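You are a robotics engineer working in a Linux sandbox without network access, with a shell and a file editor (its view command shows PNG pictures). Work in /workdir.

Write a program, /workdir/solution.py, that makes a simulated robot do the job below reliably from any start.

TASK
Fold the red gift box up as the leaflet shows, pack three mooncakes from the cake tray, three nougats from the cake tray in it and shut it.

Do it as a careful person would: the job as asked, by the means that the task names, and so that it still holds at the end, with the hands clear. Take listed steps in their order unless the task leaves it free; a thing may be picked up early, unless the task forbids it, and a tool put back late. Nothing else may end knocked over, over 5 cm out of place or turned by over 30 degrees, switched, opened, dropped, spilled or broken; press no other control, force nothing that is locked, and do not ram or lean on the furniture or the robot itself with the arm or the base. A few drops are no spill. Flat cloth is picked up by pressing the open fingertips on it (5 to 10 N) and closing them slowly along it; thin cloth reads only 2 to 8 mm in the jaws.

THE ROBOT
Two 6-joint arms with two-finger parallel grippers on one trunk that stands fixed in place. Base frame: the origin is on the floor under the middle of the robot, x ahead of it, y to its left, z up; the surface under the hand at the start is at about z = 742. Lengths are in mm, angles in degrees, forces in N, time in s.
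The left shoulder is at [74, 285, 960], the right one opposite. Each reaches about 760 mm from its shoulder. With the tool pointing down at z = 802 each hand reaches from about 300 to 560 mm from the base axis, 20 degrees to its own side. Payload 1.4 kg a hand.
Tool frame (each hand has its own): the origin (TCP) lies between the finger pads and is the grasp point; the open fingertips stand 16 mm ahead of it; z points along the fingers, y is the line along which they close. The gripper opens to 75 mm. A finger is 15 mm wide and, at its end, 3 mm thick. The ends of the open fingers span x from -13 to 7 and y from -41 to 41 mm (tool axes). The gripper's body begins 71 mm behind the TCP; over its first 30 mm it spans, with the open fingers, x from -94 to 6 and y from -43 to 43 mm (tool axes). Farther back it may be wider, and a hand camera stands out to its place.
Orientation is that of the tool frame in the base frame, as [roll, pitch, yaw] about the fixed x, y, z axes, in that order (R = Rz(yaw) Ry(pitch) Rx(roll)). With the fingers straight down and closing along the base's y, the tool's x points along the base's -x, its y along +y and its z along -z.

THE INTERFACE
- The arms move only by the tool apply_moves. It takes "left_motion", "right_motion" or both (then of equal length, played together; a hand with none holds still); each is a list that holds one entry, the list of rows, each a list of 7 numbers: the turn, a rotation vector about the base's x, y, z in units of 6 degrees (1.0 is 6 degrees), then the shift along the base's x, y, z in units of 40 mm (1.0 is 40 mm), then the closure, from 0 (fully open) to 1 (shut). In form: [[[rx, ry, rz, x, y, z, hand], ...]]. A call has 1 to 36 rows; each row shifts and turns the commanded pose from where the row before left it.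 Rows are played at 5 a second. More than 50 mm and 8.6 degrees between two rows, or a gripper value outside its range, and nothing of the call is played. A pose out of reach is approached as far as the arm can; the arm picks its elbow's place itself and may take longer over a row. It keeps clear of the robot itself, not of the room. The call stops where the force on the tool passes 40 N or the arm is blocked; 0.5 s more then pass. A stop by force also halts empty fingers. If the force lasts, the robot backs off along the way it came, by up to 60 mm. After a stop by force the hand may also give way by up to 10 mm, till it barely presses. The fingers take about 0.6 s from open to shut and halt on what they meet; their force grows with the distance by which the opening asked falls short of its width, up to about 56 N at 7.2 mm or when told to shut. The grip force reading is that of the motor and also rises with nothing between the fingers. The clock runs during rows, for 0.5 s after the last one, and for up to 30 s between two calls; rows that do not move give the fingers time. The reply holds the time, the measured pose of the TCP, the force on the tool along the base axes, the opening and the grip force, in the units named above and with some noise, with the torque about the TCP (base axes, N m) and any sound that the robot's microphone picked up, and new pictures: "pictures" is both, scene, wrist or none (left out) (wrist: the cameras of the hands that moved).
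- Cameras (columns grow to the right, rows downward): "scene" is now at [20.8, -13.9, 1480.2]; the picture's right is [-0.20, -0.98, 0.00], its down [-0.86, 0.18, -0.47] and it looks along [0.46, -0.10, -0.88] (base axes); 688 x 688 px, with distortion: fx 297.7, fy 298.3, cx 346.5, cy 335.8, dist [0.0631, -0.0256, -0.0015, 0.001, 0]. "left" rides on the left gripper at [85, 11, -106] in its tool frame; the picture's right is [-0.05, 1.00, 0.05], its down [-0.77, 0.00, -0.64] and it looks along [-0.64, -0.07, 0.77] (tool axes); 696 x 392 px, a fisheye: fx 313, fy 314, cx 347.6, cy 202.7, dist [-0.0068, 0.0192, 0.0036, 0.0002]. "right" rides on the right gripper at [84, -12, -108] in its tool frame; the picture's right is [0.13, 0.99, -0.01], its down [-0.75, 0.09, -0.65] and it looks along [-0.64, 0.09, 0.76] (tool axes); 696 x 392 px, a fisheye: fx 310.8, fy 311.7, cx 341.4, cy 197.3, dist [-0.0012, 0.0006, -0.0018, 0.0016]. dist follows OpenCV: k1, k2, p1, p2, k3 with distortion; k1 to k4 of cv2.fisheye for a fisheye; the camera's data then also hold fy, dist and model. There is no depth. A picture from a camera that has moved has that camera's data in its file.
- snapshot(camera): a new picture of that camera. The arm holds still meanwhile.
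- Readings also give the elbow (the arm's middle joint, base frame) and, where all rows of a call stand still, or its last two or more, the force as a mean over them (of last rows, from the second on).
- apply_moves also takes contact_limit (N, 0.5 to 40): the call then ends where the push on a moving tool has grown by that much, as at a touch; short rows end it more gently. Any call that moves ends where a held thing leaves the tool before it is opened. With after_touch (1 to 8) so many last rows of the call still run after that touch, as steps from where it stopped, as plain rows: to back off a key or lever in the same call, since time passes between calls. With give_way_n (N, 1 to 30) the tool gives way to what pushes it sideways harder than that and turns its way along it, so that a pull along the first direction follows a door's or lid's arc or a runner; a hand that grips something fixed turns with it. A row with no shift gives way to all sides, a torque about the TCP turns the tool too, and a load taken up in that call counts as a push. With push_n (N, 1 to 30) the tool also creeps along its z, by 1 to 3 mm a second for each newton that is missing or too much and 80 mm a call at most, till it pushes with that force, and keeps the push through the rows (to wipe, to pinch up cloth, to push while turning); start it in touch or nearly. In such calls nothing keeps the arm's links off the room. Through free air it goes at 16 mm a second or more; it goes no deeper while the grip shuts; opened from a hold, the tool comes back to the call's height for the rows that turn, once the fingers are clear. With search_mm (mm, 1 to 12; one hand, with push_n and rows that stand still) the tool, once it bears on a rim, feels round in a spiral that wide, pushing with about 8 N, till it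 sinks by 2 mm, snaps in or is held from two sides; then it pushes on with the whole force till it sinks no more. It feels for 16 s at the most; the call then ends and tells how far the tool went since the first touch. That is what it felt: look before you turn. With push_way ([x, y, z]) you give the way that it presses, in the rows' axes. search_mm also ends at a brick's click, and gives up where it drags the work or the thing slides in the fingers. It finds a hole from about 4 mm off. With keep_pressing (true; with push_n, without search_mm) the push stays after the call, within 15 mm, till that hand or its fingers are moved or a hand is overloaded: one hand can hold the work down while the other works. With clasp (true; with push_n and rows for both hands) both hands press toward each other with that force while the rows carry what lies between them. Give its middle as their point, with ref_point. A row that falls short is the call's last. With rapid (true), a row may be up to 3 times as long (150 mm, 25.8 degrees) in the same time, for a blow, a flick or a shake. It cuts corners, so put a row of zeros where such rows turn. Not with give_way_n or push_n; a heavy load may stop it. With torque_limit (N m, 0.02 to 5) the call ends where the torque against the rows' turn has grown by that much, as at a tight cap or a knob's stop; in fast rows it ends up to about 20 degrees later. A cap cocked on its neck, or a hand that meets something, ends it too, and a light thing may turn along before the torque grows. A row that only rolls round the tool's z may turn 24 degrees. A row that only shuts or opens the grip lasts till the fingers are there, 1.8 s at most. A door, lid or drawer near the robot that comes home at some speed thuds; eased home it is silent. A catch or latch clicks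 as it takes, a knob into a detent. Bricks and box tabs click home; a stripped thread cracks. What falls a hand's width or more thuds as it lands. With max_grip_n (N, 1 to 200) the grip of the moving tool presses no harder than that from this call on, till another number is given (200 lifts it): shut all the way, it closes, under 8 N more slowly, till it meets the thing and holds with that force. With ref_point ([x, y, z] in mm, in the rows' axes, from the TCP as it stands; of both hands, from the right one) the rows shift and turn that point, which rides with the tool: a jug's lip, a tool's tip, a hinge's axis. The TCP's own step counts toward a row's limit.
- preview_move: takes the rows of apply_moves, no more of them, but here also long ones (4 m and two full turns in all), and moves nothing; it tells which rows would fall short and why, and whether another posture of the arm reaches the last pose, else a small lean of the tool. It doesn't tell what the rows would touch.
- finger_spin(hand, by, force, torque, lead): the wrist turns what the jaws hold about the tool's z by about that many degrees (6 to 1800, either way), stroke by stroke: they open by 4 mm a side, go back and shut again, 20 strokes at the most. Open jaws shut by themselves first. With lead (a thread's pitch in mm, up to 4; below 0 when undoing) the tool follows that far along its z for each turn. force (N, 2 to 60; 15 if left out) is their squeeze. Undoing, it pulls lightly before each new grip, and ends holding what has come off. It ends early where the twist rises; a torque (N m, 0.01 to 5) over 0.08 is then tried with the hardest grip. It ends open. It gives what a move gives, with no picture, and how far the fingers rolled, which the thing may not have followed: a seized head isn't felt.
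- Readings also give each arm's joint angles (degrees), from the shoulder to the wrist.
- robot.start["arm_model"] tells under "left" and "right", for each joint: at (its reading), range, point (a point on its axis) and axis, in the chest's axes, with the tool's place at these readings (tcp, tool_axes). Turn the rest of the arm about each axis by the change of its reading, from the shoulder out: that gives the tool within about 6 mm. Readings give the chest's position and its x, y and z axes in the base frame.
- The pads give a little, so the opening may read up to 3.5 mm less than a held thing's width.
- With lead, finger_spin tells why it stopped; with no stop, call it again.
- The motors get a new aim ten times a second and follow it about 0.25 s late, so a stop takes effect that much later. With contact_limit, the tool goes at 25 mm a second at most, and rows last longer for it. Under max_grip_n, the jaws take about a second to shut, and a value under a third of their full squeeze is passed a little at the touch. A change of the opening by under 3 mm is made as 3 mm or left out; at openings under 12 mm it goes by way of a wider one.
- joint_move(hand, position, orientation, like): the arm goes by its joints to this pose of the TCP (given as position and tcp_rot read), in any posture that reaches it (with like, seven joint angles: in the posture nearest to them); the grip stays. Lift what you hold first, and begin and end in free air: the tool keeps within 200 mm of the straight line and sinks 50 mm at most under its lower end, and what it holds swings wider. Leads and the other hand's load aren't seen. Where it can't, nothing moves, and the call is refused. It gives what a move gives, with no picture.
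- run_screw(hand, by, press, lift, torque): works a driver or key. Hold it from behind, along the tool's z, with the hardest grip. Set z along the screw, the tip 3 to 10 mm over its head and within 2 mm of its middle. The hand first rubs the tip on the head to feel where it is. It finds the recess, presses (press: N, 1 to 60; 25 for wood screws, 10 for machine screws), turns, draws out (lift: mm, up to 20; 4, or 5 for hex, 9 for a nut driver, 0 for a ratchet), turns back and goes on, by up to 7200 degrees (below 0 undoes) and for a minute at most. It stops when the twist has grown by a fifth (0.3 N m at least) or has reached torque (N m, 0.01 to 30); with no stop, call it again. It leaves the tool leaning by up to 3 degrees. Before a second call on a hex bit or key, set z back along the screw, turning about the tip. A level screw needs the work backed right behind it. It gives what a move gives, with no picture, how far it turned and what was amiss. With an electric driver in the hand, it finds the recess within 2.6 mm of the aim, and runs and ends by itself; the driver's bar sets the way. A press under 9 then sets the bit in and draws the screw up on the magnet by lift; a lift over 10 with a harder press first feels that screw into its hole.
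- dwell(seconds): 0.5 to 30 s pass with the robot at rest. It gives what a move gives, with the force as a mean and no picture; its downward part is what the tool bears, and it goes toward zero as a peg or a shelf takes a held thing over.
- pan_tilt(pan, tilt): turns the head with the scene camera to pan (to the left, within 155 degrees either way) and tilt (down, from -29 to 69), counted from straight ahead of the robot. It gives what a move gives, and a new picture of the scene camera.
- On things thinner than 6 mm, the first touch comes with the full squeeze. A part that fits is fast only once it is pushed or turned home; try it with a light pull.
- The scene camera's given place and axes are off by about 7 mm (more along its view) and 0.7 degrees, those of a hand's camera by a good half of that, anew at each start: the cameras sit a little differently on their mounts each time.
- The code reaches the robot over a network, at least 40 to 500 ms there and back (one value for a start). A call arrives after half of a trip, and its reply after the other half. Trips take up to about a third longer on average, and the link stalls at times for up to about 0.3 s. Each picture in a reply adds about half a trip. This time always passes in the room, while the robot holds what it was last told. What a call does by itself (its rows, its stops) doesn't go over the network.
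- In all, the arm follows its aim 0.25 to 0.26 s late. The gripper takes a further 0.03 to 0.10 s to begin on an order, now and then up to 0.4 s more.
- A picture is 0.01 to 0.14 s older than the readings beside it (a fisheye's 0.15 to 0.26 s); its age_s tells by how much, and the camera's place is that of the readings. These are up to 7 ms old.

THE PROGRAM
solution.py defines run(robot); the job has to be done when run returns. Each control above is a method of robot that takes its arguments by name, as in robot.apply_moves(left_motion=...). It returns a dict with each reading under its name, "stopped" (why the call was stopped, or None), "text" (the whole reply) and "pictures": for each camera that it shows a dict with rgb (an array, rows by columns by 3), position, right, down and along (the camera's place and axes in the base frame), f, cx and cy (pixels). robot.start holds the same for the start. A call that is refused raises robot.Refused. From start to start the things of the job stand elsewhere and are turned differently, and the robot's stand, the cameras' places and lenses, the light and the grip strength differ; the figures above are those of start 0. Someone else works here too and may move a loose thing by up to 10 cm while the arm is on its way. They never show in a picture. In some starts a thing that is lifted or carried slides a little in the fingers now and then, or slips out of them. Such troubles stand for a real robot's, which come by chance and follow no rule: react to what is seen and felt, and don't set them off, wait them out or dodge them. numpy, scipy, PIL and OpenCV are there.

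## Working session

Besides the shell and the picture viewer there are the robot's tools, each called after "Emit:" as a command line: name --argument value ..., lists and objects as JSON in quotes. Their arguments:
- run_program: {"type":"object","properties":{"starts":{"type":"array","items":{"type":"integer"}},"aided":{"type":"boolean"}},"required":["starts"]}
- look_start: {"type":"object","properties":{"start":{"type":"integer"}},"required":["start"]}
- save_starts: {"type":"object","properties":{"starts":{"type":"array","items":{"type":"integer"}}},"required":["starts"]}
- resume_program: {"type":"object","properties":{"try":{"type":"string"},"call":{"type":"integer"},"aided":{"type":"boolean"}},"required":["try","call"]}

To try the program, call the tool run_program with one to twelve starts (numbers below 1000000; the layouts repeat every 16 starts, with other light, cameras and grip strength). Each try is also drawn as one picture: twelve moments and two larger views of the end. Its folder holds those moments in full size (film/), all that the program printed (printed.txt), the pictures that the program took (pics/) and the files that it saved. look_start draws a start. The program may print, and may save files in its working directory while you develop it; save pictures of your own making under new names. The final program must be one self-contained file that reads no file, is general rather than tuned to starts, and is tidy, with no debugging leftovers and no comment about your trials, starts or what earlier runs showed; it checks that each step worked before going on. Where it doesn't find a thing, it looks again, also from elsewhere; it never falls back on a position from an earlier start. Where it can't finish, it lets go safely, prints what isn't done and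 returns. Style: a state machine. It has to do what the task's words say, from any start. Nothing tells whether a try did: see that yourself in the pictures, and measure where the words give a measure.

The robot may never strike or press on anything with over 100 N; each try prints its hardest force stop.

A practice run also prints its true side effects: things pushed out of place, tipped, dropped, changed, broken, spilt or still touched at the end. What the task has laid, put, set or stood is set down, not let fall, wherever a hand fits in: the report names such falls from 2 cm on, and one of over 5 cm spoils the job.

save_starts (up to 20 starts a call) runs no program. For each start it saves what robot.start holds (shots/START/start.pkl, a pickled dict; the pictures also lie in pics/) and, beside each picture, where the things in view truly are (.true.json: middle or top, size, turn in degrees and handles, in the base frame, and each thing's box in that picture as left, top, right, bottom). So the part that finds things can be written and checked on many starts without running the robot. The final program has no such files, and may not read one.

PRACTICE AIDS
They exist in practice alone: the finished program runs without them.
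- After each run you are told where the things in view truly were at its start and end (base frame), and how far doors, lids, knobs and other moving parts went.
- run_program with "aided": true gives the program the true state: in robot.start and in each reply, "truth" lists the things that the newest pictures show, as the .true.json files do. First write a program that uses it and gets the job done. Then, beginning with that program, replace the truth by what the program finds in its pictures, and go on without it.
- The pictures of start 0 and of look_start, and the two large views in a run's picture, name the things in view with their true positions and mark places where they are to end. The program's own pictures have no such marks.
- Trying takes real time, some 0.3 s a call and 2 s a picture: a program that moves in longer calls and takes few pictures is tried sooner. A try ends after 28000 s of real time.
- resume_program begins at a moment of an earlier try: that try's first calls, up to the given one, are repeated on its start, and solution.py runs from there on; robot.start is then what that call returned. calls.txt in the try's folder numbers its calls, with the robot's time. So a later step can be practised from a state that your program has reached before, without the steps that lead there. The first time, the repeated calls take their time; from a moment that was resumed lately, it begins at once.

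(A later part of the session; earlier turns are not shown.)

```bash
cd /workdir && cat src/f_worker.py
```

```text
# ---------------------------------------------------------------- working at the table

AWAY = {hand: frame(attitude(75 * side, 15), (130, 620 * side, 1000)) for hand, side in HANDS.items()}
WORKPLACE = np.array([405, 0])  # where both hands reach best


class Worker:
    """Keeps track of what is on the table, moves it about, and teams the hands up on the box."""

    def __init__(self, robot):
        self.robot, self.belief = robot, Belief()
        self.arms = Arms(robot, self.belief)
        self.table = self.tray = self.actor = self.holder = self.hold = None
        self.clutter, self.cakes, self.packed = NOTHING, [], []
        self.tried = []  # the poses at which work began; what has to be done again is done another way

    @property
    def level(self):
        return self.belief.box[2, 3] - CARD / 2

    @property
    def headroom(self):
        return self.level + standing(self.belief.angles)[:, 2].max(initial=40) + 25

    @property
    def room(self):
        return Room(self.table, np.r_[self.clutter, rim_balls(self.tray, 18), cake_balls(self.cakes)], self.tried)

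    @property
    def room_for_tray(self):
        return Room(self.table, np.r_[self.clutter, card_balls(self.belief.poses())], self.tried)

    @property
    def room_for_hand(self):
        card = card_balls(self.belief.poses())
        return Room(self.table, np.r_[self.clutter, card[card[:, 2] > self.level + 10]], self.tried)

    @property
    def supply(self):
        """Where the tray is expected."""
        return self.tray.pose[:3, 3] if self.tray else np.median([cake.foot for cake in self.cakes], 0)

    @property
    def server(self):
        """The hand on the tray's side of the box."""
        return "left" if self.tray.pose[1, 3] > self.belief.box[1, 3] else "right"

    def go(self, height, **poses):
        """Take hands over a height to these poses; they open unless they carry a cake."""
        self.arms.travel(height, **{hand: Goal(within_reach(hand, pose), 0 if self.arms.carries(hand) else OPEN)
                                    for hand, pose in poses.items()})

    def serve(self, pose):
        """Take the serving hand to a pose, as low as the card beneath its way allows; the other hand keeps away."""
        hand, card = self.server, card_balls(self.belief.poses())
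        if length(self.arms.tip(other(hand)) - AWAY[other(hand)][:3, 3]) > 50:
            self.go(self.headroom, **{other(hand): AWAY[other(hand)]})
        track = balls_at(np.linspace(self.arms.tip(hand), pose[:3, 3], 12), 75)
        beneath = gap((card * (1, 1, 0, 1))[:, None], track * (1, 1, 0, 1)) < 0
        self.go(card[beneath, 2].max(initial=self.level + 30) + 20, **{hand: pose})

    def look(self, camera):
        return self.belief.place(self.arms.view(camera))

    def overview(self, attempt, turns=(0,)):
        """A picture of the whole table; each attempt turns the head another way."""
        self.go(max(self.headroom, 900), **AWAY)
        self.robot.pan_tilt(pan=(20, 0, -20)[attempt % 3], tilt=62)
        return self.locate(turns)

    def locate(self, turns=(0,)):
        """A picture of the scene, by which the box is found again if it has gone elsewhere."""
        view, box = self.look("scene"), self.belief.box
        pose = view.find_card(self.belief.angles, box, turns)
        if pose is not box:
            self.belief.expect_box(pose, 15)
        return view

    def calibrate(self):
        """Learn the errors of the arms from looks at the flat box in different postures."""
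        for hand in HANDS:
            foot = np.r_[FOOT[hand][:2], self.level]
            for reach, spin, height in ((380, 0, 190), (480, -70, 110), (480, 70, 110), (500, 0, 70)):
                line = np.maximum(self.belief.box[:3, 3] - foot, (380, -999, 0))
                place = foot + min(length(line), reach) * unit(line) - 60 * heading(bearing(line) + spin) + height * Z
                self.go(0, **{**AWAY, hand: frame(attitude(bearing(line) + spin), place)})
                view = self.arms.view(hand)
                if hand in self.belief.mount or self.belief.find_mount(view):
                    self.belief.update([view, self.locate()])
            if hand not in self.belief.mount:
                raise Trouble("a hand's camera does not show its fingertips")

    def survey(self, name="floor", *choices):
        """Look where the box is, from beside one of its panels, and which of each choice of states it is in."""
        belief = self.belief
        x, y, _ = apply(belief.poses()[name], PANELS[name].corners.mean(0))
        x, z = max(x - 90, 290), max(self.level + 160, self.headroom)
        self.go(self.headroom, **{hand: frame(attitude(-25 * side, 10), (x, side * np.clip(side * y + 160, -60, 520), z))
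                                  for hand, side in HANDS.items()})
        views = [self.locate(), *map(self.look, HANDS)]
        belief.loosen(5)
        doubt = belief.covariance
        for states in choices:
            belief.update(views)
            belief.covariance = doubt
            belief.find_folds(views, states)
        if belief.update(views) < 0.7:
            belief.loosen(20)
            raise Trouble("the box does not look as expected")

    def glance(self, *hands):
        """Check with the hands' cameras that the box is where it was, and learn how the hands stand to it."""
        views, belief = list(map(self.look, hands)), self.belief
        before = belief.mean.copy(), belief.covariance.copy()
        belief.loosen(2)
        if belief.update(views) < 0.5:
            belief.mean, belief.covariance = before
            raise Trouble("the box is not where it was")
        return views

    def hide_packed(self, view):
        for cake in self.packed:
            view.hide(apply(self.belief.box, cake.foot + 1.04 * cake.size * CAKE_SHAPE * WRAPPER_PLACE))
        return view

    def see_cakes(self, view):
        """Note the loose cakes that a picture shows; those that it cannot show are taken to be where they were."""
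        packed = [apply(self.belief.box, cake.foot) for cake in self.packed]
        hidden = [cake for cake in self.cakes if sample(view.clear, view.project(cake_balls([cake])[:, :3])).mean() < 0.8]
        self.cakes = []
        for cake in find_cakes(self.hide_packed(view), self.level + TRAY_FLOOR) + hidden:
            if all(length(cake.foot - foot) > 36 for foot in packed + [known.foot for known in self.cakes]):
                self.cakes.append(cake)
        self.cakes = [cake for cake in self.cakes if length(cake.foot - [self.supply, self.belief.box[:3, 3]]).min() < 240]

    def see_tray(self, view):
        """Find the tray and its cakes in a picture, where it is expected or else farther off."""
        self.see_cakes(view)
        if not self.tray and not self.cakes:
            raise Trouble("no cakes are in sight")
        cakes = [cake for cake in self.cakes if length(cake.foot - self.belief.box[:3, 3]) > 110]
        near, far = (fit_tray(view, np.r_[self.supply[:2], self.level], cakes, spread) for spread in (40, 120))
        tray = far if far.match > near.match + 0.05 else near
        if tray.match < 0.15:
            raise Trouble("the tray is not in sight")
        self.tray = tray

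    def view_from_above(self, point):
        aim = azimuth(self.server, point)
        self.serve(frame(attitude(aim), np.r_[point[:2], self.level + 150] - 100 * heading(aim)))
        return self.look(self.server)

    def move(self, step, settle=0, options=(), **paths):
        """Move hands through goals of the box frame."""
        self.arms.move(step, settle, options, **{hand: [placed(self.belief.box, goal) for goal in goals]
                                                 for hand, goals in paths.items()})

    def touch(self, **goals):
        return self.arms.touch(**{hand: placed(self.belief.box, goal) for hand, goal in goals.items()})

    def at_rest(self, hand):
        """The goal, in the box frame, at which a hand stays where it is without pushing."""
        return Goal(np.linalg.inv(self.belief.box) @ self.arms.pose(hand))

    def lift(self, *hands):
        self.move(10, **{hand: [raised(self.at_rest(hand), height) for height in (0, 20)] for hand in hands})

    def choose(self, work, origin, room):
        ways = plan(work, origin, room).ways
        if not ways:
            raise Trouble("the hands have no room for this")
        self.tried += [origin @ way.goals[0].pose for way in ways.values()][:1]
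        return ways

    def hover(self, ways):
        """Bring the hands over their first goals for a last look; a hand that has none goes out of the way."""
        goals = {hand: Goal(pose, OPEN) for hand, pose in AWAY.items()}
        for hand, (_, _, (goal, *_)) in ways.items():
            goals[hand] = placed(self.belief.box, raised(Goal(goal.pose, goal.opening), max(70 - goal.pose[2, 3], 15)))
        self.arms.travel(self.headroom, **goals)
        self.glance(*ways)

    def fits(self, start, end):
        """Whether the box has room to slide straight from one pose to another, and stands safely there."""
        card = apply(blend(start, end, np.linspace(0, 1, 6)), card_balls(panel_poses(np.eye(4), self.belief.angles))[:, :3])
        shadow = balls_at(card * (1, 1, 0) + self.level * Z, np.maximum(card[..., 2] - self.level - 45, 16))  # wider if tall
        gaps = np.array([gap(balls_at(card, CARD), self.clutter), gap(shadow, rim_balls(self.tray))])
        return all(gaps.min(1) > np.minimum(gaps[:, 0] - 2, 8)) and inset(self.table, apply(end, [(0, 0, 0), (0, 150, 0)])).min() > 70

    def sliding(self, start, end):
        return sliding(self.belief.angles, np.linalg.inv(start) @ end, cake_balls(self.packed))

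    def can_slide(self, start, end):
        return np.allclose(start, end) or self.fits(start, end) and plan(self.sliding(start, end), start, self.room).ways

    def better_place(self, works):
        """A pose that suits these pieces of work so much better that the box is worth sliding there, if there is one."""
        box, room = self.belief.box, self.room
        yaw = bearing(box[:, 0])
        turns = {0, *(spin for spin in np.array([-15, 0, 15]) - wrapped(yaw, 180) if abs(spin) > 6)}
        targets = [(0, box)]
        for x, y, spin in product(range(320, 500, 20), range(-150, 271, 30), turns):
            target = frame(turn(Z, yaw + spin), (x, y, box[2, 3]))
            effort = 20 + 0.08 * length(apply(target, (0, 30, 0))[:2] - WORKPLACE) + 15 * bool(spin) + 0.2 * abs(spin)
            targets.append((effort, target))
        best, choice = 300, box
        for cost, target in sorted(targets, key=lambda option: option[0]):
            for work, most in zip(works, (999, 80, 80)):  # what comes later can be done elsewhere
                cost += plan(work, target, room, min(best - cost, most)).cost if cost < best - 1 else 0
            for halt in (target, frame(box[:3, :3], target[:3, 3])):  # it may only be possible to turn it once it is there
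                if cost < best - 3 and self.can_slide(box, halt) and self.can_slide(halt, target):
                    best, choice = cost, halt
                cost += 15
        return None if choice is box else choice

    def slide(self, target):
        ways = self.choose(self.sliding(self.belief.box, target), self.belief.box, self.room)
        self.hover(ways)
        paths, heights = {}, self.touch(**{hand: way.goals[0] for hand, way in ways.items()})
        for hand, way in ways.items():
            pull = 3 * unit(way.goals[-1].pose[:3, 3] - way.goals[0].pose[:3, 3])
            paths[hand] = [raised(goal, heights[hand])._replace(force=goal.force + pull * (number > 0))
                           for number, goal in enumerate(way.goals)]
        self.move(12, **paths)
        lags = {hand: (path[-1].pose - self.at_rest(hand).pose)[:3, 3] * (1, 1, 0) for hand, path in paths.items()}
        self.move(12, **{hand: [path[-1]._replace(pose=shifted(path[-1].pose, lags[hand]))] for hand, path in paths.items()})
        self.lift(*ways)
        self.belief.expect_box(target, 10)
        self.survey()

    def make_room(self, *works):
        """Slide the box until it stands well for these pieces of work."""
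        for _ in range(3):
            target = self.better_place(works)
            if target is None:
                break
            self.slide(target)

    def team_up(self, work, *later):
        """Hold the box down with one hand and bring the other over the start of its stroke; tell what they chose."""
        self.make_room(work, *later)
        ways = self.choose(work, self.belief.box, self.room)
        self.hover(ways)
        self.actor, self.holder = ways
        press = ways[self.holder].goals[0]
        self.hold = raised(press, self.touch(**{self.holder: press})[self.holder])
        self.move(5, **{self.holder: [self.hold]})
        return [way.choice for way in ways.values()]

    def stroke(self, goals, step=8, **options):
        """Move the working hand while the holding hand takes up its push."""
        braces = [self.hold._replace(force=self.hold.force - goal.force * (0.55, 0.55, 0)) for goal in goals]
        try:
            self.move(step, 0, options, **{self.actor: goals, self.holder: braces})
        except Trouble as trouble:
            if "held thing" not in str(trouble):  # card that gives way between the fingers is reported so
                raise

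    def prise(self, crease, hook):
        """Lift a flat panel by friction on its cut edge until it stays ajar. A light first bite leaves more edge for the second."""
        for effort in (0.68, 1):
            height, top = self.touch(**{self.actor: beside_panel(crease, hook)})[self.actor], effort * crease.AJAR
            self.stroke([raised(prising(crease, hook, angle, effort), height)
                         for angle in np.r_[0, 0, 0, 0:6:1.5, 7:22:3.5, np.linspace(25, top, 6)]], 45)
            self.arms.wait(4)
            self.stroke([on_panel(crease, hook, top - 6, 0, 0), beside_panel(crease, hook, 16, 25)], 20)

    def bend(self, crease, target, *later):
        """Bend a panel up from the table to an angle, and keep it there for its crease to set."""
        hook, _ = self.team_up(creasing(self.belief.angles, crease, target), *later)
        start = sum(self.belief.angles[name] for name in crease.state(0))
        if start < 16:
            self.prise(crease, hook)
            start = 10
        self.stroke([beside_panel(crease, hook, 10, start, 8)], 10)
        goals = [on_panel(crease, hook, angle, 9) for angle in np.linspace(start + 2, target, 13)]
        self.stroke(goals, 12)
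        for name, angle in crease.state(target).items():
            self.belief.expect_fold(name, SET * angle)
        self.arms.wait(8)
        back = [on_panel(crease, hook, angle, 9, 0) for angle in np.linspace(target - 10, SET * target - 10, 6)]
        self.stroke(back + [raised(back[-1], 25)], 12)
        self.lift(self.holder)

    def drag_tray(self, place):
        """Pinch the tray's rim and draw it over the table to a place."""
        arms, hand, tray = self.arms, self.server, self.tray
        shift = (place - tray.pose[:3, 3]) * (1, 1, 0)
        ways = self.choose(Work(Ways(rim_grips(tray, shift), cake_balls(self.cakes), [hand])), np.eye(4), self.room_for_hand)
        self.go(self.headroom, **{hand: raised(ways[hand].goals[0], 90).pose})
        self.see_tray(self.look(hand))
        if length(self.tray.pose[:3, 3] - tray.pose[:3, 3]) > 25:
            raise Trouble("the tray is not where it was")
        grip = on_rim(self.tray, *ways[hand].choice)
        arms.move(25, 1, **{hand: [raised(grip, 30)]})
        pose = raised(grip, arms.touch(**{hand: grip})[hand] + 1.5).pose
        arms.move(10, 5, dict(max_grip_n=25), **{hand: [Goal(pose), Goal(pose, 0)]})
        arms.move(12, 2, **{hand: [Goal(shifted(pose, share * shift + 2 * Z), 0, 1.5 * unit(shift)) for share in np.linspace(0, 1, 6)]})
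        end = arms.pose(hand)
        arms.move(10, 3, dict(max_grip_n=200), **{hand: [Goal(end), Goal(end, 22)]})
        self.lift(hand)
        shift, before = (end - pose)[:3, 3] * (1, 1, 0), (self.tray, self.cakes)
        self.tray = self.tray._replace(pose=shifted(self.tray.pose, shift))
        self.cakes = [cake._replace(foot=cake.foot + shift) for cake in self.cakes]
        try:
            self.see_tray(self.view_from_above(self.supply))
        except Trouble:  # it has not come along
            self.tray, self.cakes = before
            raise

    def let_go(self):
        """Ease off, open the fingers a little unless they carry a cake, and lift them away from the robot."""
        arms = self.arms
        for shift in ((0, 0, 0), (0, 0, 15), (12, 0, 15)):
            goals = {hand: [Goal(shifted(arms.pose(hand), shift), max(arms.opening[hand], 22))]
                     for hand in HANDS if not arms.carries(hand)}
            with suppress(Trouble):
                arms.move(12, 1, dict(max_grip_n=200), **goals)
```

```bash
cd /workdir && cat src/e_ways.py
```

```text
# ---------------------------------------------------------------- what the hands do, in the box frame

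HOLD, DRAG = 18, 12
SET = 0.595  # the share of a bend that a crease keeps
FLOOR_SPOTS = list(product(range(-76, 77, 38), range(-62, 63, 31)))
LID_SPOTS = list(product(range(-76, 77, 38), range(152, 250, 24)))
LEANS = [(0, np.eye(3))] + [(lean, turn(heading(toward), lean)) for lean in (14, 26) for toward in range(0, 360, 45)]
ROWS = {"mooncake": 38, "nougat": -27}
ELBOW_ROOM = 225  # what folding needs to either side of the robot's middle
Hook = namedtuple("Hook", "along side pitch lean opening")

# Stages of rolling the front: the angles of the front wall and of the knee above it, the opening, the push inward and down.
ROLL = ((54, 32, 62), (72, 45, 62, 3, 1), (82, 56, 62, 3, 2), (90, 66, 62, 2.5, 3), (91, 80, 62, 1, 4), (90, 90, 62, 0, 5),
        (90, 104, 60, 0, 5), (90, 112, 56, 0, 5), (90, 120, 48, 0, 5), (90, 128, 40, 0, 5), (90, 136, 35, 0, 5),
        (90, 146, 30, 0, 4), (90, 158, 23, 0, 2), (90, 170, 16, 0, 1))
# Stages of shutting: the angles of the back wall and of the lid, and how far from its end the lid is pushed.
SWING = ((55, 8, 42), (72, 12, 42), (88, 14, 40), (90, 28, 36), (90, 42, 34), (90, 56, 33))
TUCK = ((90, 64, 32), (90, 70, 31), (90, 76, 30), (90, 81, 29))
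SEAT = ((90, 86, 28), (90, 90, 27))
# The way (y, z, load) of the fingers that hold the front wall down and then guide the lid's flap in behind it.
GUIDE = ((-81, 55.5, 12), (-81, 60), (-70, 58), (-72, 49), (-78, 60), (-100, 100))


def presses(spots, obstacles, load=HOLD, motions=(np.eye(4),)):
    """The ways to press shut fingertips on one of these spots of the card, and to take it through motions."""
    stances = [(lean, frame(tilt @ attitude(yaw))) for lean, tilt in LEANS for yaw in range(0, 360, 45)]
    tracks = [(spot, motions @ frame(origin=(*spot, CARD / 2))) for spot in spots]
    return Ways((Way(0.3 * lean, spot, [Goal(pose, 0, -load * Z) for pose in track @ stance])
                 for spot, track in tracks for lean, stance in stances), obstacles)


def holds(spots, angles, *states):
    """The ways to hold the card down while its creases pass through these states."""
    return presses(spots, np.unique(np.concatenate([standing({**angles, **state}) for state in ({}, *states)]), axis=0))


def sliding(angles, motion, contents):
    """Dragging the card over the table: with one fingertip, or with two far apart to turn it."""
    drags = partial(presses, obstacles=np.r_[standing(angles), contents], load=DRAG,
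                    motions=blend(np.eye(4), motion, np.linspace(0, 1, 4)))
    if abs(bearing(motion[:, 0])) < 1:
        return Work(drags([(0, 66)] if angles["back wall"] > 10 else [(0, 66), (0, 105)]))
    return Work(drags(list(product((-60, 0, 60), (190, 250)))), drags(list(product((-50, 0, 50), (-55, 0)))))


def on_panel(crease, hook, angle, overlap=0.0, effort=1.0):
    """The goal of open fingers whose outer pad raises a panel by its cut edge, and then pushes it over."""
    lean = np.interp(angle, (40, 70, 90, 135), (hook.lean, 0, 0, 18))
    opening = np.interp(angle, (45, 100), (hook.opening, 25))
    edge = crease.edge(angle) + hook.along * crease.axis - CARD / 2 * crease.onward(angle)
    point = edge - overlap * crease.radial(max(angle, 90 - lean)) + opening / 2 * crease.onward(90 - lean)
    force = crease.push(angle, crease.depth - 8) - np.interp(angle, (15, 35, 65), (6, 4, 0)) * crease.radial(angle)
    rotation = turn(crease.axis, -lean) @ attitude(bearing(crease.axis * hook.side), hook.pitch)
    return Goal(frame(rotation, point), opening, effort * force)


def prising(crease, hook, angle, effort=1.0):
    """The goal of a pad that presses on a cut edge hard enough to lift it by friction."""
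    thrust, down = effort * crease.thrust * np.interp(angle, (2, 12, 40, 62), (0.6, 1, 1, 0.6)), np.interp(angle, (0, 2), (4, 0))
    force = crease.push(angle, crease.depth) - thrust * crease.radial(angle) - down * Z
    return on_panel(crease, hook, angle)._replace(force=force)


def beside_panel(crease, hook, room=5.0, angle=0.0, overlap=0.0):
    goal = on_panel(crease, hook, angle, overlap, 0)
    return goal._replace(pose=shifted(goal.pose, room * crease.flat))


def creasing(angles, crease, target):
    """Bending a panel whose crease lies on the table."""
    ways = []
    for along, side, pitch, jaws in product(crease.places, (1, -1), (-8, 2, 12), ((10, 40), (6, 72))):
        hook = Hook(along, side, pitch, *jaws)
        goals = [beside_panel(crease, hook), prising(crease, hook, 40)]
        goals += [on_panel(crease, hook, angle, 9) for angle in np.linspace(55, target, 3)]
        ways.append(Way(0.1 * abs(along) + hook.lean + max(0.8 * pitch, -3 * pitch), hook, goals))
    spots = LID_SPOTS if carried_by("lid", crease.name) else FLOOR_SPOTS
    return Work(Ways(ways), holds(spots, angles, crease.state(90), crease.state(target)))


def peg(rotation, point, force):
    """The goal of shut fingers whose flanks push at a point."""
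    return Goal(frame(rotation, point) @ frame(origin=(5, 0, 16)), 0, force)


def on_ear(crease, rotation, angle, room=0):
    """The goal of shut fingers that turn an ear in; they first push on its end, which does not tip the side over."""
    radius, behind, thrust = (np.interp(angle, (0, 20, 45, 90, 135), table)
                              for table in ((65, 64, 60, 42, 42), (0, 2, 6, 7, 11), (2, 4, 2.5, 0, 0)))
    point = (crease.middle + 14 * crease.axis * np.sign(crease.axis[2]) + radius * crease.radial(angle)
             - behind * crease.onward(angle) + room * crease.flat)
    return peg(rotation, point, (crease.push(angle, radius) - thrust * crease.radial(angle)) * (room == 0))


def on_side(ear, rotation, room):
    """The goal of shut fingers that push the side with this ear upright."""
    signs = np.sign(ear.middle)
    return peg(rotation, signs * (113 + room, 62, 50), -2 * signs * X * (room == 0))


def tucking(angles, name, target):
    """Turning an ear in and righting its side."""
    crease, ways = Crease(angles, name), []
    for (lean, tilt), slant in product(LEANS, (60, 85, 240, 265)):
        rotation = tilt @ attitude(bearing(crease.radial(slant)))
        goals = [on_ear(crease, rotation, angles[name], 9), *(on_ear(crease, rotation, angle) for angle in (20, 70, target)),
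                 on_side(crease, rotation, 28)]
        ways.append(Way(0.5 * lean + 40 * max(rotation[2, 0], 0), rotation, goals))
    return Work(Ways(ways), holds(FLOOR_SPOTS, angles, {name: 90}, {name: target}))


def on_front(crease, along, side, wall, knee, opening, inward=0.0, down=0.0, lean=0, room=0):
    """The goal of fingers that roll the front up: the inner one pushes the inner wall over, the outer one backs the wall."""
    angle = wall + knee
    point = crease.edge(angle, wall) + along * crease.axis - 14 * crease.radial(max(angle, 90)) - CARD / 2 * crease.onward(angle)
    point += (np.interp(angle, (90, 170, 200), (5, 3, 0)) + opening / 2 + room) * crease.flat
    rotation = turn(crease.axis, -lean) @ attitude(bearing(side * crease.axis))
    return Goal(frame(rotation, point), opening, -inward * crease.flat - down * Z)


def astride(crease, along, side, pitch):
    """The goal of fingers that pinch the rolled front; as they pitch back, the hand itself comes down on the ridge."""
    point = crease.middle + along * crease.axis + np.interp(pitch, (-40, -24), (-7, 25)) * Z - 3.4 * crease.flat
    return Goal(frame(attitude(bearing(side * crease.axis), pitch), point), 0)


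def rolling(angles):
    """Rolling the inner wall over the ears and pressing its tabs home."""
    crease, ways = Front(angles), []
    start = angles["front wall"], angles["wall top"] + angles["inner wall"], 62
    for offset, side in product((55, 75), (1, -1)):
        place = crease, -offset * side, side
        goals = [on_front(*place, *start, room=20), *(on_front(*place, *stage) for stage in ROLL[1::4]), astride(*place, -27)]
        ways.append(Way(0.2 * offset, place, goals))
    return Work(Ways(ways), holds(FLOOR_SPOTS, angles, {"front wall": 90, "wall top": 20, "inner wall": 70}))


def on_wing(sign, roll, angle, opening, effort=0):
    """The goal of fingers that pinch a wing of the lid to bend the back wall up."""
    wall = about(PANELS["back wall"].hinge, X, angle)
    rotation = turn(X, angle / 6) @ attitude(-90, 0, roll)
    return Goal(frame(rotation, apply(wall, (93 * sign, 200, 22))), opening, effort * wall[:3, :3] @ (0, 1, 2.5))


def hoisting(angles):
    """Raising the back wall with the lid on it."""
    stages = (angles["back wall"], 40), (40, 0, 1), (70, 0, 1)
    ways = (Way(0.5 * abs(grip[1]), grip, [on_wing(*grip, *stage) for stage in stages]) for grip in product((1, -1), (-10, 0, 10)))
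    return Work(Ways(ways), holds(FLOOR_SPOTS, angles, {"back wall": 70}))


def on_lid(crease, along, spin, wall, lid, overlap, room=0, down=0):
    """The goal of shut fingers that push the lid over from behind."""
    angle = wall + lid
    end, slope = crease.middle + along * crease.axis + 53.3 * crease.radial(wall) + 163 * crease.radial(angle), max(angle, 64)
    lean, pitch = (np.interp(angle, (70, 180), ends) for ends in ((40, 28), (18, 0)))
    rotation = turn(crease.axis, -lean) @ attitude(bearing(crease.flat) + spin, pitch)
    push = 1.5 * crease.onward(angle) + np.interp(angle, (60, 70, 120, 140), (0, 0.4, 0.4, 0)) * crease.radial(angle)
    point = end - overlap * crease.radial(slope) - (4.5 + room) * crease.onward(slope)
    return Goal(frame(rotation, point), 0, push * (room == 0) - down * Z)


def on_ridge(along, yaw, pitch, y, z, load=0):
    return Goal(frame(turn(X, 26) @ attitude(yaw, pitch), (along, y, z)), 0, -load * Z)


def shutting(angles):
    """Swinging the lid over while the other hand holds the front wall and guides the flap."""
    crease, start = Crease(angles, "back wall"), (angles["back wall"], angles["lid"], 0, 12)
    strokes = (Way(0.1 * abs(place[1]), place, [on_lid(*place, *stage) for stage in (start, TUCK[-1], *SWING[::2])])
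               for place in product([crease], (-25, 0, 25), (-90, 90)))
    guides = (Way(0.1 * abs(place[0]) + 0.8 * abs(place[2]), place, [on_ridge(*place, *stage) for stage in GUIDE])
              for place in product((-40, 0, 40), (0, 180), (-12, 0, 12)))
    return Work(Ways(strokes), Ways(guides), spacing=2)


def at_cake(foot, yaw, height, opening):
    """Pitched like this, the slanted edges of the fingers stay clear of other cakes and of the walls."""
    return Goal(frame(attitude(yaw, 18), foot + height * Z), opening)


def cell(kind, x):
    return np.array([x, ROWS[kind], CARD / 2])


def packing(box, hand):
    """Reaching all the places of the cakes."""
    goals = [at_cake(cell(kind, x), 180 * (box[0, 0] < 0), 70, 0) for kind in KINDS for x in (-55, 55)]
    return Work(Ways([Way(0, None, goals + [raised(goal, -62) for goal in goals])], hands=[hand]))


def shoves(normal, distance, cost):
    """The ways to push the shut box along one of its axes with both open fingertips, and to draw them back."""
    wall = -(abs(normal) @ (103, 88, 0) + 4) * normal + 22 * Z
    return [Way(cost, distance * normal, [Goal(frame(attitude(bearing(normal) + yaw, pitch), wall + ahead * normal), 72, push * normal)
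                                          for ahead, push in ((-14, 0), (distance / 2, 1), (distance, 1), (distance - 14, 0))])
            for yaw, pitch in ((0, 42), (180, -8))]


# ---------------------------------------------------------------- what a hand does at the tray

def on_rim(tray, number, yaw, pitch):
    point = RIM_PLACE[number] * tray.size - 3 * RIM_NORMAL[number] + (TRAY_FLOOR + 1) * Z
    return Goal(tray.pose @ frame(attitude(bearing(RIM_NORMAL[number]) + yaw, pitch), point), 34)


def rim_grips(tray, shift):
    """The ways to move the tray by its rim; it swings least when drawn in line with its middle."""
    for grip in product(range(len(RIM_PLACE)), (90, -90), (0, 15, 30)):
        start = on_rim(tray, *grip)
        lever = start.pose[:3, 3] - tray.pose[:3, 3]
        cost = 0.3 * abs(np.cross(lever, unit(shift))[2]) + 10 * (lever @ shift < 0) + 0.3 * grip[2]
        yield Way(cost, grip, [start._replace(pose=shifted(start.pose, share * shift)) for share in (0, 0.5, 1)])


def parking(tray, cakes, hand, room):
    """The nearest place for the tray that leaves room for folding and keeps its cakes within reach."""
    middle, rim = tray.pose[:3, 3], rim_balls(tray)[::2]
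    shifts = np.array(list(product(range(-200, 161, 10), range(0, 361, 10), [0]))) * (1, HANDS[hand], 1)
    points = rim[:, :3] + shifts[:, None]
    costs = (0.3 * length(shifts) + np.maximum(ELBOW_ROOM - (HANDS[hand] * points[..., 1]).min(1), 0)
             + np.maximum(abs(length((middle + shifts - FOOT[hand])[:, :2]) - 380) - 50, 0))
    footing = np.minimum(inset(room.table, points).min(1) + 50, inset(room.table, cake_balls(cakes)[:, :3] + shifts[:, None]).min(1, initial=99))
    for number in np.argsort(costs):
        gaps = gap(balls_at(rim[:, :3] + np.linspace(0, shifts[number], 8)[:, None], 5), room.obstacles)
        if gaps.min() > min(gaps[0] - 4, 10) and footing[number] > 0:
            return middle + shifts[number]
    return middle


def cake_grips(cakes, kinds, tray, box, hand):
    """The ways to take a cake of these kinds, the cheaper the more room the fingers have; one astray in the box comes first."""
    for cake in (cake for cake in cakes if cake.kind in kinds):
        around = np.r_[rim_balls(tray), cake_balls([known for known in cakes if known is not cake])]
        for yaw in cake.yaw + np.arange(0, 360, 90):
            goals = [at_cake(cake.foot, yaw, height, cake.size + 15) for height in (2, 50)]
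            room = gap(hand_balls(*goals[0][:2])[:2], around)
            cost = 2 * max(15 - room, 0) + 0.05 * abs(wrapped(yaw - azimuth(hand, cake.foot)))
            yield Way(cost + 100 * (length(cake.foot - box[:3, 3]) > 110), (cake, yaw), goals)
```

```bash
cd /workdir && cat src/c_arms.py src/d_plan.py
```

```text
# ---------------------------------------------------------------- moving

Goal = namedtuple("Goal", "pose opening force", defaults=(None, np.zeros(3)))


def within_reach(hand, pose, margin=8):
    """The pose, with the fingers leaning outward and turning back as far as the joints need to keep a margin."""
    for _ in range(30):
        posture = Posture(hand, pose)
        _, _, elbow, wrist, _, spin = posture.angles
        if elbow > JOINT_RANGE[2, 0] + 2 * margin and wrist < JOINT_RANGE[3, 1] - margin:
            break
        pose = about(pose[:3, 3], posture.axes[1], -1.5) @ pose
    excess = spin - np.clip(spin, *JOINT_RANGE[5] + (margin, -margin))
    return pose @ frame(turn(Z, HANDS[hand] * excess))


def raised(goal, height):
    return goal._replace(pose=shifted(goal.pose, height * Z))


def placed(origin, goal):
    return Goal(origin @ goal.pose, goal.opening, origin[:3, :3] @ goal.force)


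class Arms:
    """Moves the hands to true poses, and leads the soft joints so that they give a wanted force."""

    def __init__(self, robot, belief):
        self.robot, self.belief, self.reading = robot, belief, robot.start
        self.command = {hand: self.read(hand) for hand in HANDS}
        self.opening = {hand: self.width(hand) for hand in HANDS}
        self.heard = ""

    def note(self, reading):
        self.reading = reading
        self.heard += "".join(re.findall(r"heard:.*", reading["text"]))

    def read(self, hand):
        rotation = Rotation.from_euler("xyz", self.reading[hand + "_tcp_rot"], degrees=True)
        return frame(rotation.as_matrix(), self.reading[hand + "_position"]) @ TIP

    def pose(self, hand):
        return self.belief.arm_error(hand, Posture(hand, self.read(hand))) @ self.read(hand)

    def tip(self, hand):
        return self.pose(hand)[:3, 3]

    def width(self, hand):
        return self.reading[hand + "_gripper_width"]

    def carries(self, hand):
        return self.opening[hand] < 1 and self.width(hand) > 15

    def force(self, hand):
        return np.array(self.reading[hand + "_contact_force"])

    def aim(self, hand, goal):
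        pose = goal.pose
        for _ in range(2):
            pose = np.linalg.inv(self.belief.arm_error(hand, Posture(hand, pose))) @ goal.pose
        return within_reach(hand, Posture(hand, pose).led(goal.force), 3)

    def move(self, step=40.0, settle=0, options=(), **paths):
        """Take hands through lists of goals, `step` mm a row; tell why that was stopped, if it was."""
        track = {hand: [(self.command[hand], self.opening[hand])] for hand in paths}
        for goals in zip(*paths.values()):
            legs = {hand: between(track[hand][-1][0], self.aim(hand, goal)) for hand, goal in zip(paths, goals)}
            count = int(max(max(length(spin) / 8, length(shift) / step) for spin, shift in legs.values())) + 1
            for (hand, (spin, shift)), goal in zip(legs.items(), goals):
                pose, opening = track[hand][-1]
                change = 0 if goal.opening is None else goal.opening - opening
                track[hand] += [(frame(turn(spin, share) @ pose[:3, :3], pose[:3, 3] + share * shift),
                                 opening + share * change) for share in np.arange(1, count + 1) / count]
        for points in track.values():
            points += points[-1:] * settle
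        for first in range(0, len(points) - 1, 36):
            parts = {hand: points[first:first + 37] for hand, points in track.items()}
            motions = {hand + "_motion": [list(map(self.row, part, part[1:]))] for hand, part in parts.items()}
            self.note(self.robot.apply_moves(**motions, **dict(options)))
            short = {hand: int(row) for hand, row in re.findall(r"(\w+) hand out of reach.*?row (\d+)", self.reading["text"])}
            for hand, part in parts.items():
                self.command[hand], self.opening[hand] = part[min(short.values(), default=-1) - (hand in short)]
            if self.reading["stopped"] and not short:
                self.command = {hand: self.read(hand) for hand in HANDS}
            if self.reading["stopped"] or short:
                raise Trouble(self.reading["stopped"] or "a hand fell short of its goal")

    @staticmethod
    def row(start, end):
        spin, shift = between(*(pose @ np.linalg.inv(TIP) for pose, _ in (start, end)))
        return np.r_[spin / 6, shift / 40, np.clip(1 - end[1] / OPEN, 0, 1)].tolist()

    def route(self, hand, goal, height):
        """Goals that take a hand up to a height, across, and down; it turns at the end that is on its own side."""
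        start, end = (within_reach(hand, shifted(pose, Z * max(height - pose[2, 3], 0)))
                      for pose in (self.pose(hand), goal.pose))
        yaws = [bearing(posture.axes[1]) - 90 + HANDS[hand] * posture.angles[5]
                for posture in (Posture(hand, start), Posture(hand, end))]
        lean, shift = between(*(frame(turn(Z, -yaw) @ pose[:3, :3], pose[:3, 3]) for yaw, pose in zip(yaws, (start, end))))
        goals = []
        for share in np.linspace(0, 1, 9):
            turned = np.clip(2 * share - (shift[1] * HANDS[hand] > 0), 0, 1)
            spin = turn(Z, np.interp(turned, (0, 1), yaws)) @ turn(lean, turned) @ turn(Z, -yaws[0])
            pose = within_reach(hand, frame(spin @ start[:3, :3], start[:3, 3] + share * shift))
            if 0 < share < 1:
                pose = shifted(pose, X * max(26 - deck_gap(Posture(hand, pose).balls(OPEN)), 0))
            goals.append(Goal(pose, np.interp(share, (0, 1), (self.opening[hand], goal.opening))))
        return goals + [goal]

    def travel(self, height, **goals):
        """Take hands over a height to their goals; one waits where it would come near the other."""
        self.belief.play.update(dict.fromkeys(goals, 0))
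        routes = {hand: [Goal(self.pose(hand), self.opening[hand])] for hand in HANDS}
        for hand, goal in goals.items():
            routes[hand] += self.route(hand, goal, height)
        left, right = ([Posture(hand, goal.pose).balls(goal.opening) for goal in routes[hand]] for hand in HANDS)
        timings = {(0, 0): (25, [])}
        for i, j in list(np.ndindex(len(left), len(right)))[1:]:
            room, steps = max((timings[key] for key in ((i - 1, j - 1), (i - 1, j), (i, j - 1)) if key in timings),
                              key=lambda timing: timing[0] - 0.5 * len(timing[1]))
            timings[i, j] = min(room, gap(left[i], right[j])), steps + [dict(left=i, right=j)]
        self.move(48, 1, **{hand: [routes[hand][step[hand]] for step in timings[i, j][1]] for hand in goals})
        for hand in goals:  # rows are relative, so in free air their sum is drawn toward the reading
            spin, shift = between(self.command[hand], self.read(hand))
            lost = length(spin) > 2.5 or length(shift) > 10
            self.command[hand] = self.read(hand) if lost else shifted(self.command[hand], 0.25 * shift)

    def escape(self, hand, pose):
        """Take a hand to a pose by its joints, which gets it out of a posture that rows cannot leave."""
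        tool = pose @ np.linalg.inv(TIP)
        self.note(self.robot.joint_move(hand=hand, position=tool[:3, 3].tolist(),
                                        orientation=Rotation.from_matrix(tool[:3, :3]).as_euler("xyz", degrees=True).tolist(),
                                        like=np.insert(Posture(hand, pose).angles, 2, 0).tolist()))
        self.command[hand] = self.read(hand)

    def touch(self, **goals):
        """Lower hands through their goals until they bear on something; tell how far above the goals that is."""
        self.move(20, **{hand: [Goal(shifted(goal.pose, height * Z)) for height in (15, 8, 3)] for hand, goal in goals.items()})
        friction, heights = {hand: np.clip(self.force(hand)[2], 0, 6) for hand in goals}, {}
        for height in np.arange(1, -16, -1.5):
            self.move(**{hand: [Goal(shifted(goals[hand].pose, height * Z), None, -2 * Z)] for hand in goals.keys() - heights})
            for hand in goals.keys() - heights:
                if self.force(hand)[2] > friction[hand] + 4:
                    heights[hand] = self.tip(hand)[2] - goals[hand].pose[2, 3]
            if len(heights) == len(goals):
                return heights
        raise Trouble("the fingertips found nothing to bear on")

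    def wait(self, seconds):
        self.note(self.robot.dwell(seconds=seconds))

    def view(self, camera):
        picture = self.robot.snapshot(camera=camera)["pictures"][camera]
        return View(camera, picture, {hand: Posture(hand, self.read(hand)) for hand in HANDS})



# ---------------------------------------------------------------- choosing how to work

Way = namedtuple("Way", "cost choice goals")
Work = namedtuple("Work", "strokes holds spacing", defaults=(None, 17))
Plan = namedtuple("Plan", "cost ways")
Room = namedtuple("Room", "table obstacles tried")


def shortage(room, least, ample):
    """The cost of having less than ample room."""
    return np.where(room < least, np.inf, np.maximum(ample - room, 0))


class Ways:
    """Ways for a hand to do something, each with equally many goals; at the first it keeps clear of obstacles."""

    def __init__(self, ways, obstacles=NOTHING, hands=tuple(HANDS)):
        self.ways, self.hands = list(ways), hands
        self.poses, self.openings, self.forces = (np.array([[goal[part] for goal in way.goals] for way in self.ways])
                                                  for part in range(3))
        room = gap(hand_balls(self.poses[:, 0], self.openings[:, 0]), obstacles)
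        self.costs = [way.cost for way in self.ways] + shortage(room, 2, 15)

    def rate(self, hand, origin, room, bound):
        """The cost, the number and the swept balls of each way that costs an arm less than a bound, cheapest first."""
        numbers = np.flatnonzero(self.costs < bound)
        numbers = numbers[Posture(hand, origin @ self.poses[numbers]).margin.min(1) > 5]
        if not len(numbers):
            return []
        posture, openings, forces = Posture(hand, origin @ self.poses[numbers]), self.openings[numbers], self.forces[numbers]
        led = Posture(hand, posture.led(forces @ origin[:3, :3].T))  # the robot also judges the pose that is asked of it
        balls = np.concatenate([posture.balls(openings), led.balls(openings)[:, :, 8:]], 2)
        near = room.obstacles[length(room.obstacles[:, :2] - balls[:, :, 0, :2].mean((0, 1))) < 330]
        inside = inset(room.table, balls[:, :, :2, :3]).min(2)
        footing = np.where((abs(inside + 35) < 15) & (openings > 0), 25, shortage(inside, 28, 45))  # not on the table's rim
        likeness = sum(np.exp(-np.linalg.norm((posture.pose[:, 0] - pose) * (2, 2, 2, 0.02), axis=(1, 2))) for pose in room.tried)
        costs = (self.costs[numbers] + 25 * likeness + 1.5 * shortage(np.minimum(posture.margin, led.margin).min(1), 5, 18)
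                 + 0.02 * (length(forces) * shortage(posture.angles[..., 2], 0, 60)).max(1)  # a stretched arm misreads forces
                 + np.where(self.poses[numbers, :, 2, 3] < 6, footing, 0).max(1)
                 + shortage(np.minimum(deck_gap(balls) - 16, gap(balls[:, :, :20], near)).min(1), 2, 15))
        return [(costs[index], numbers[index], balls[index, :, 8:].reshape(-1, 4))
                for index in np.argsort(costs) if costs[index] < bound]


def plan(work, origin, room, bound=999):
    """The cheapest stroke of one hand and, where the work needs it, the way for the other hand to hold against it."""
    best = Plan(bound, {})
    for hand in work.strokes.hands:
        strokes = work.strokes.rate(hand, origin, room, best.cost)[:20]
        if strokes and not work.holds:
            best = Plan(strokes[0][0], {hand: work.strokes.ways[strokes[0][1]]})
        holds = strokes and work.holds and work.holds.rate(other(hand), origin, room, best.cost - strokes[0][0])
        if not holds:
            continue
        costs, numbers, balls = map(np.array, zip(*holds))
        for cost, number, swept in strokes:
            push = work.strokes.ways[number].goals[1]
            swept = np.r_[swept, swept[:23] + (0, 0, 65, 0), swept[10:23] - (0, 0, 40, 0)]  # while one hand or both hover
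            twist = abs(np.cross(push.pose[:3, 3] - work.holds.poses[numbers, 0, :3, 3], push.force)[:, 2])
            totals = cost + costs + 0.08 * shortage(-twist, -600, 0)
            rough = totals + shortage(gap(balls[:, 7:10], swept) - work.spacing, 0, 25)  # by the camera and the wrist alone
            batch = np.argsort(rough)[:min((rough < best.cost).sum(), 80)]
            sums = totals[batch] + shortage(gap(balls[batch], swept) - work.spacing, 0, 25)
            if sums.min(initial=np.inf) < best.cost:
                hold = work.holds.ways[numbers[batch[sums.argmin()]]]
                best = Plan(sums.min(), {hand: work.strokes.ways[number], other(hand): hold})
    return best
```

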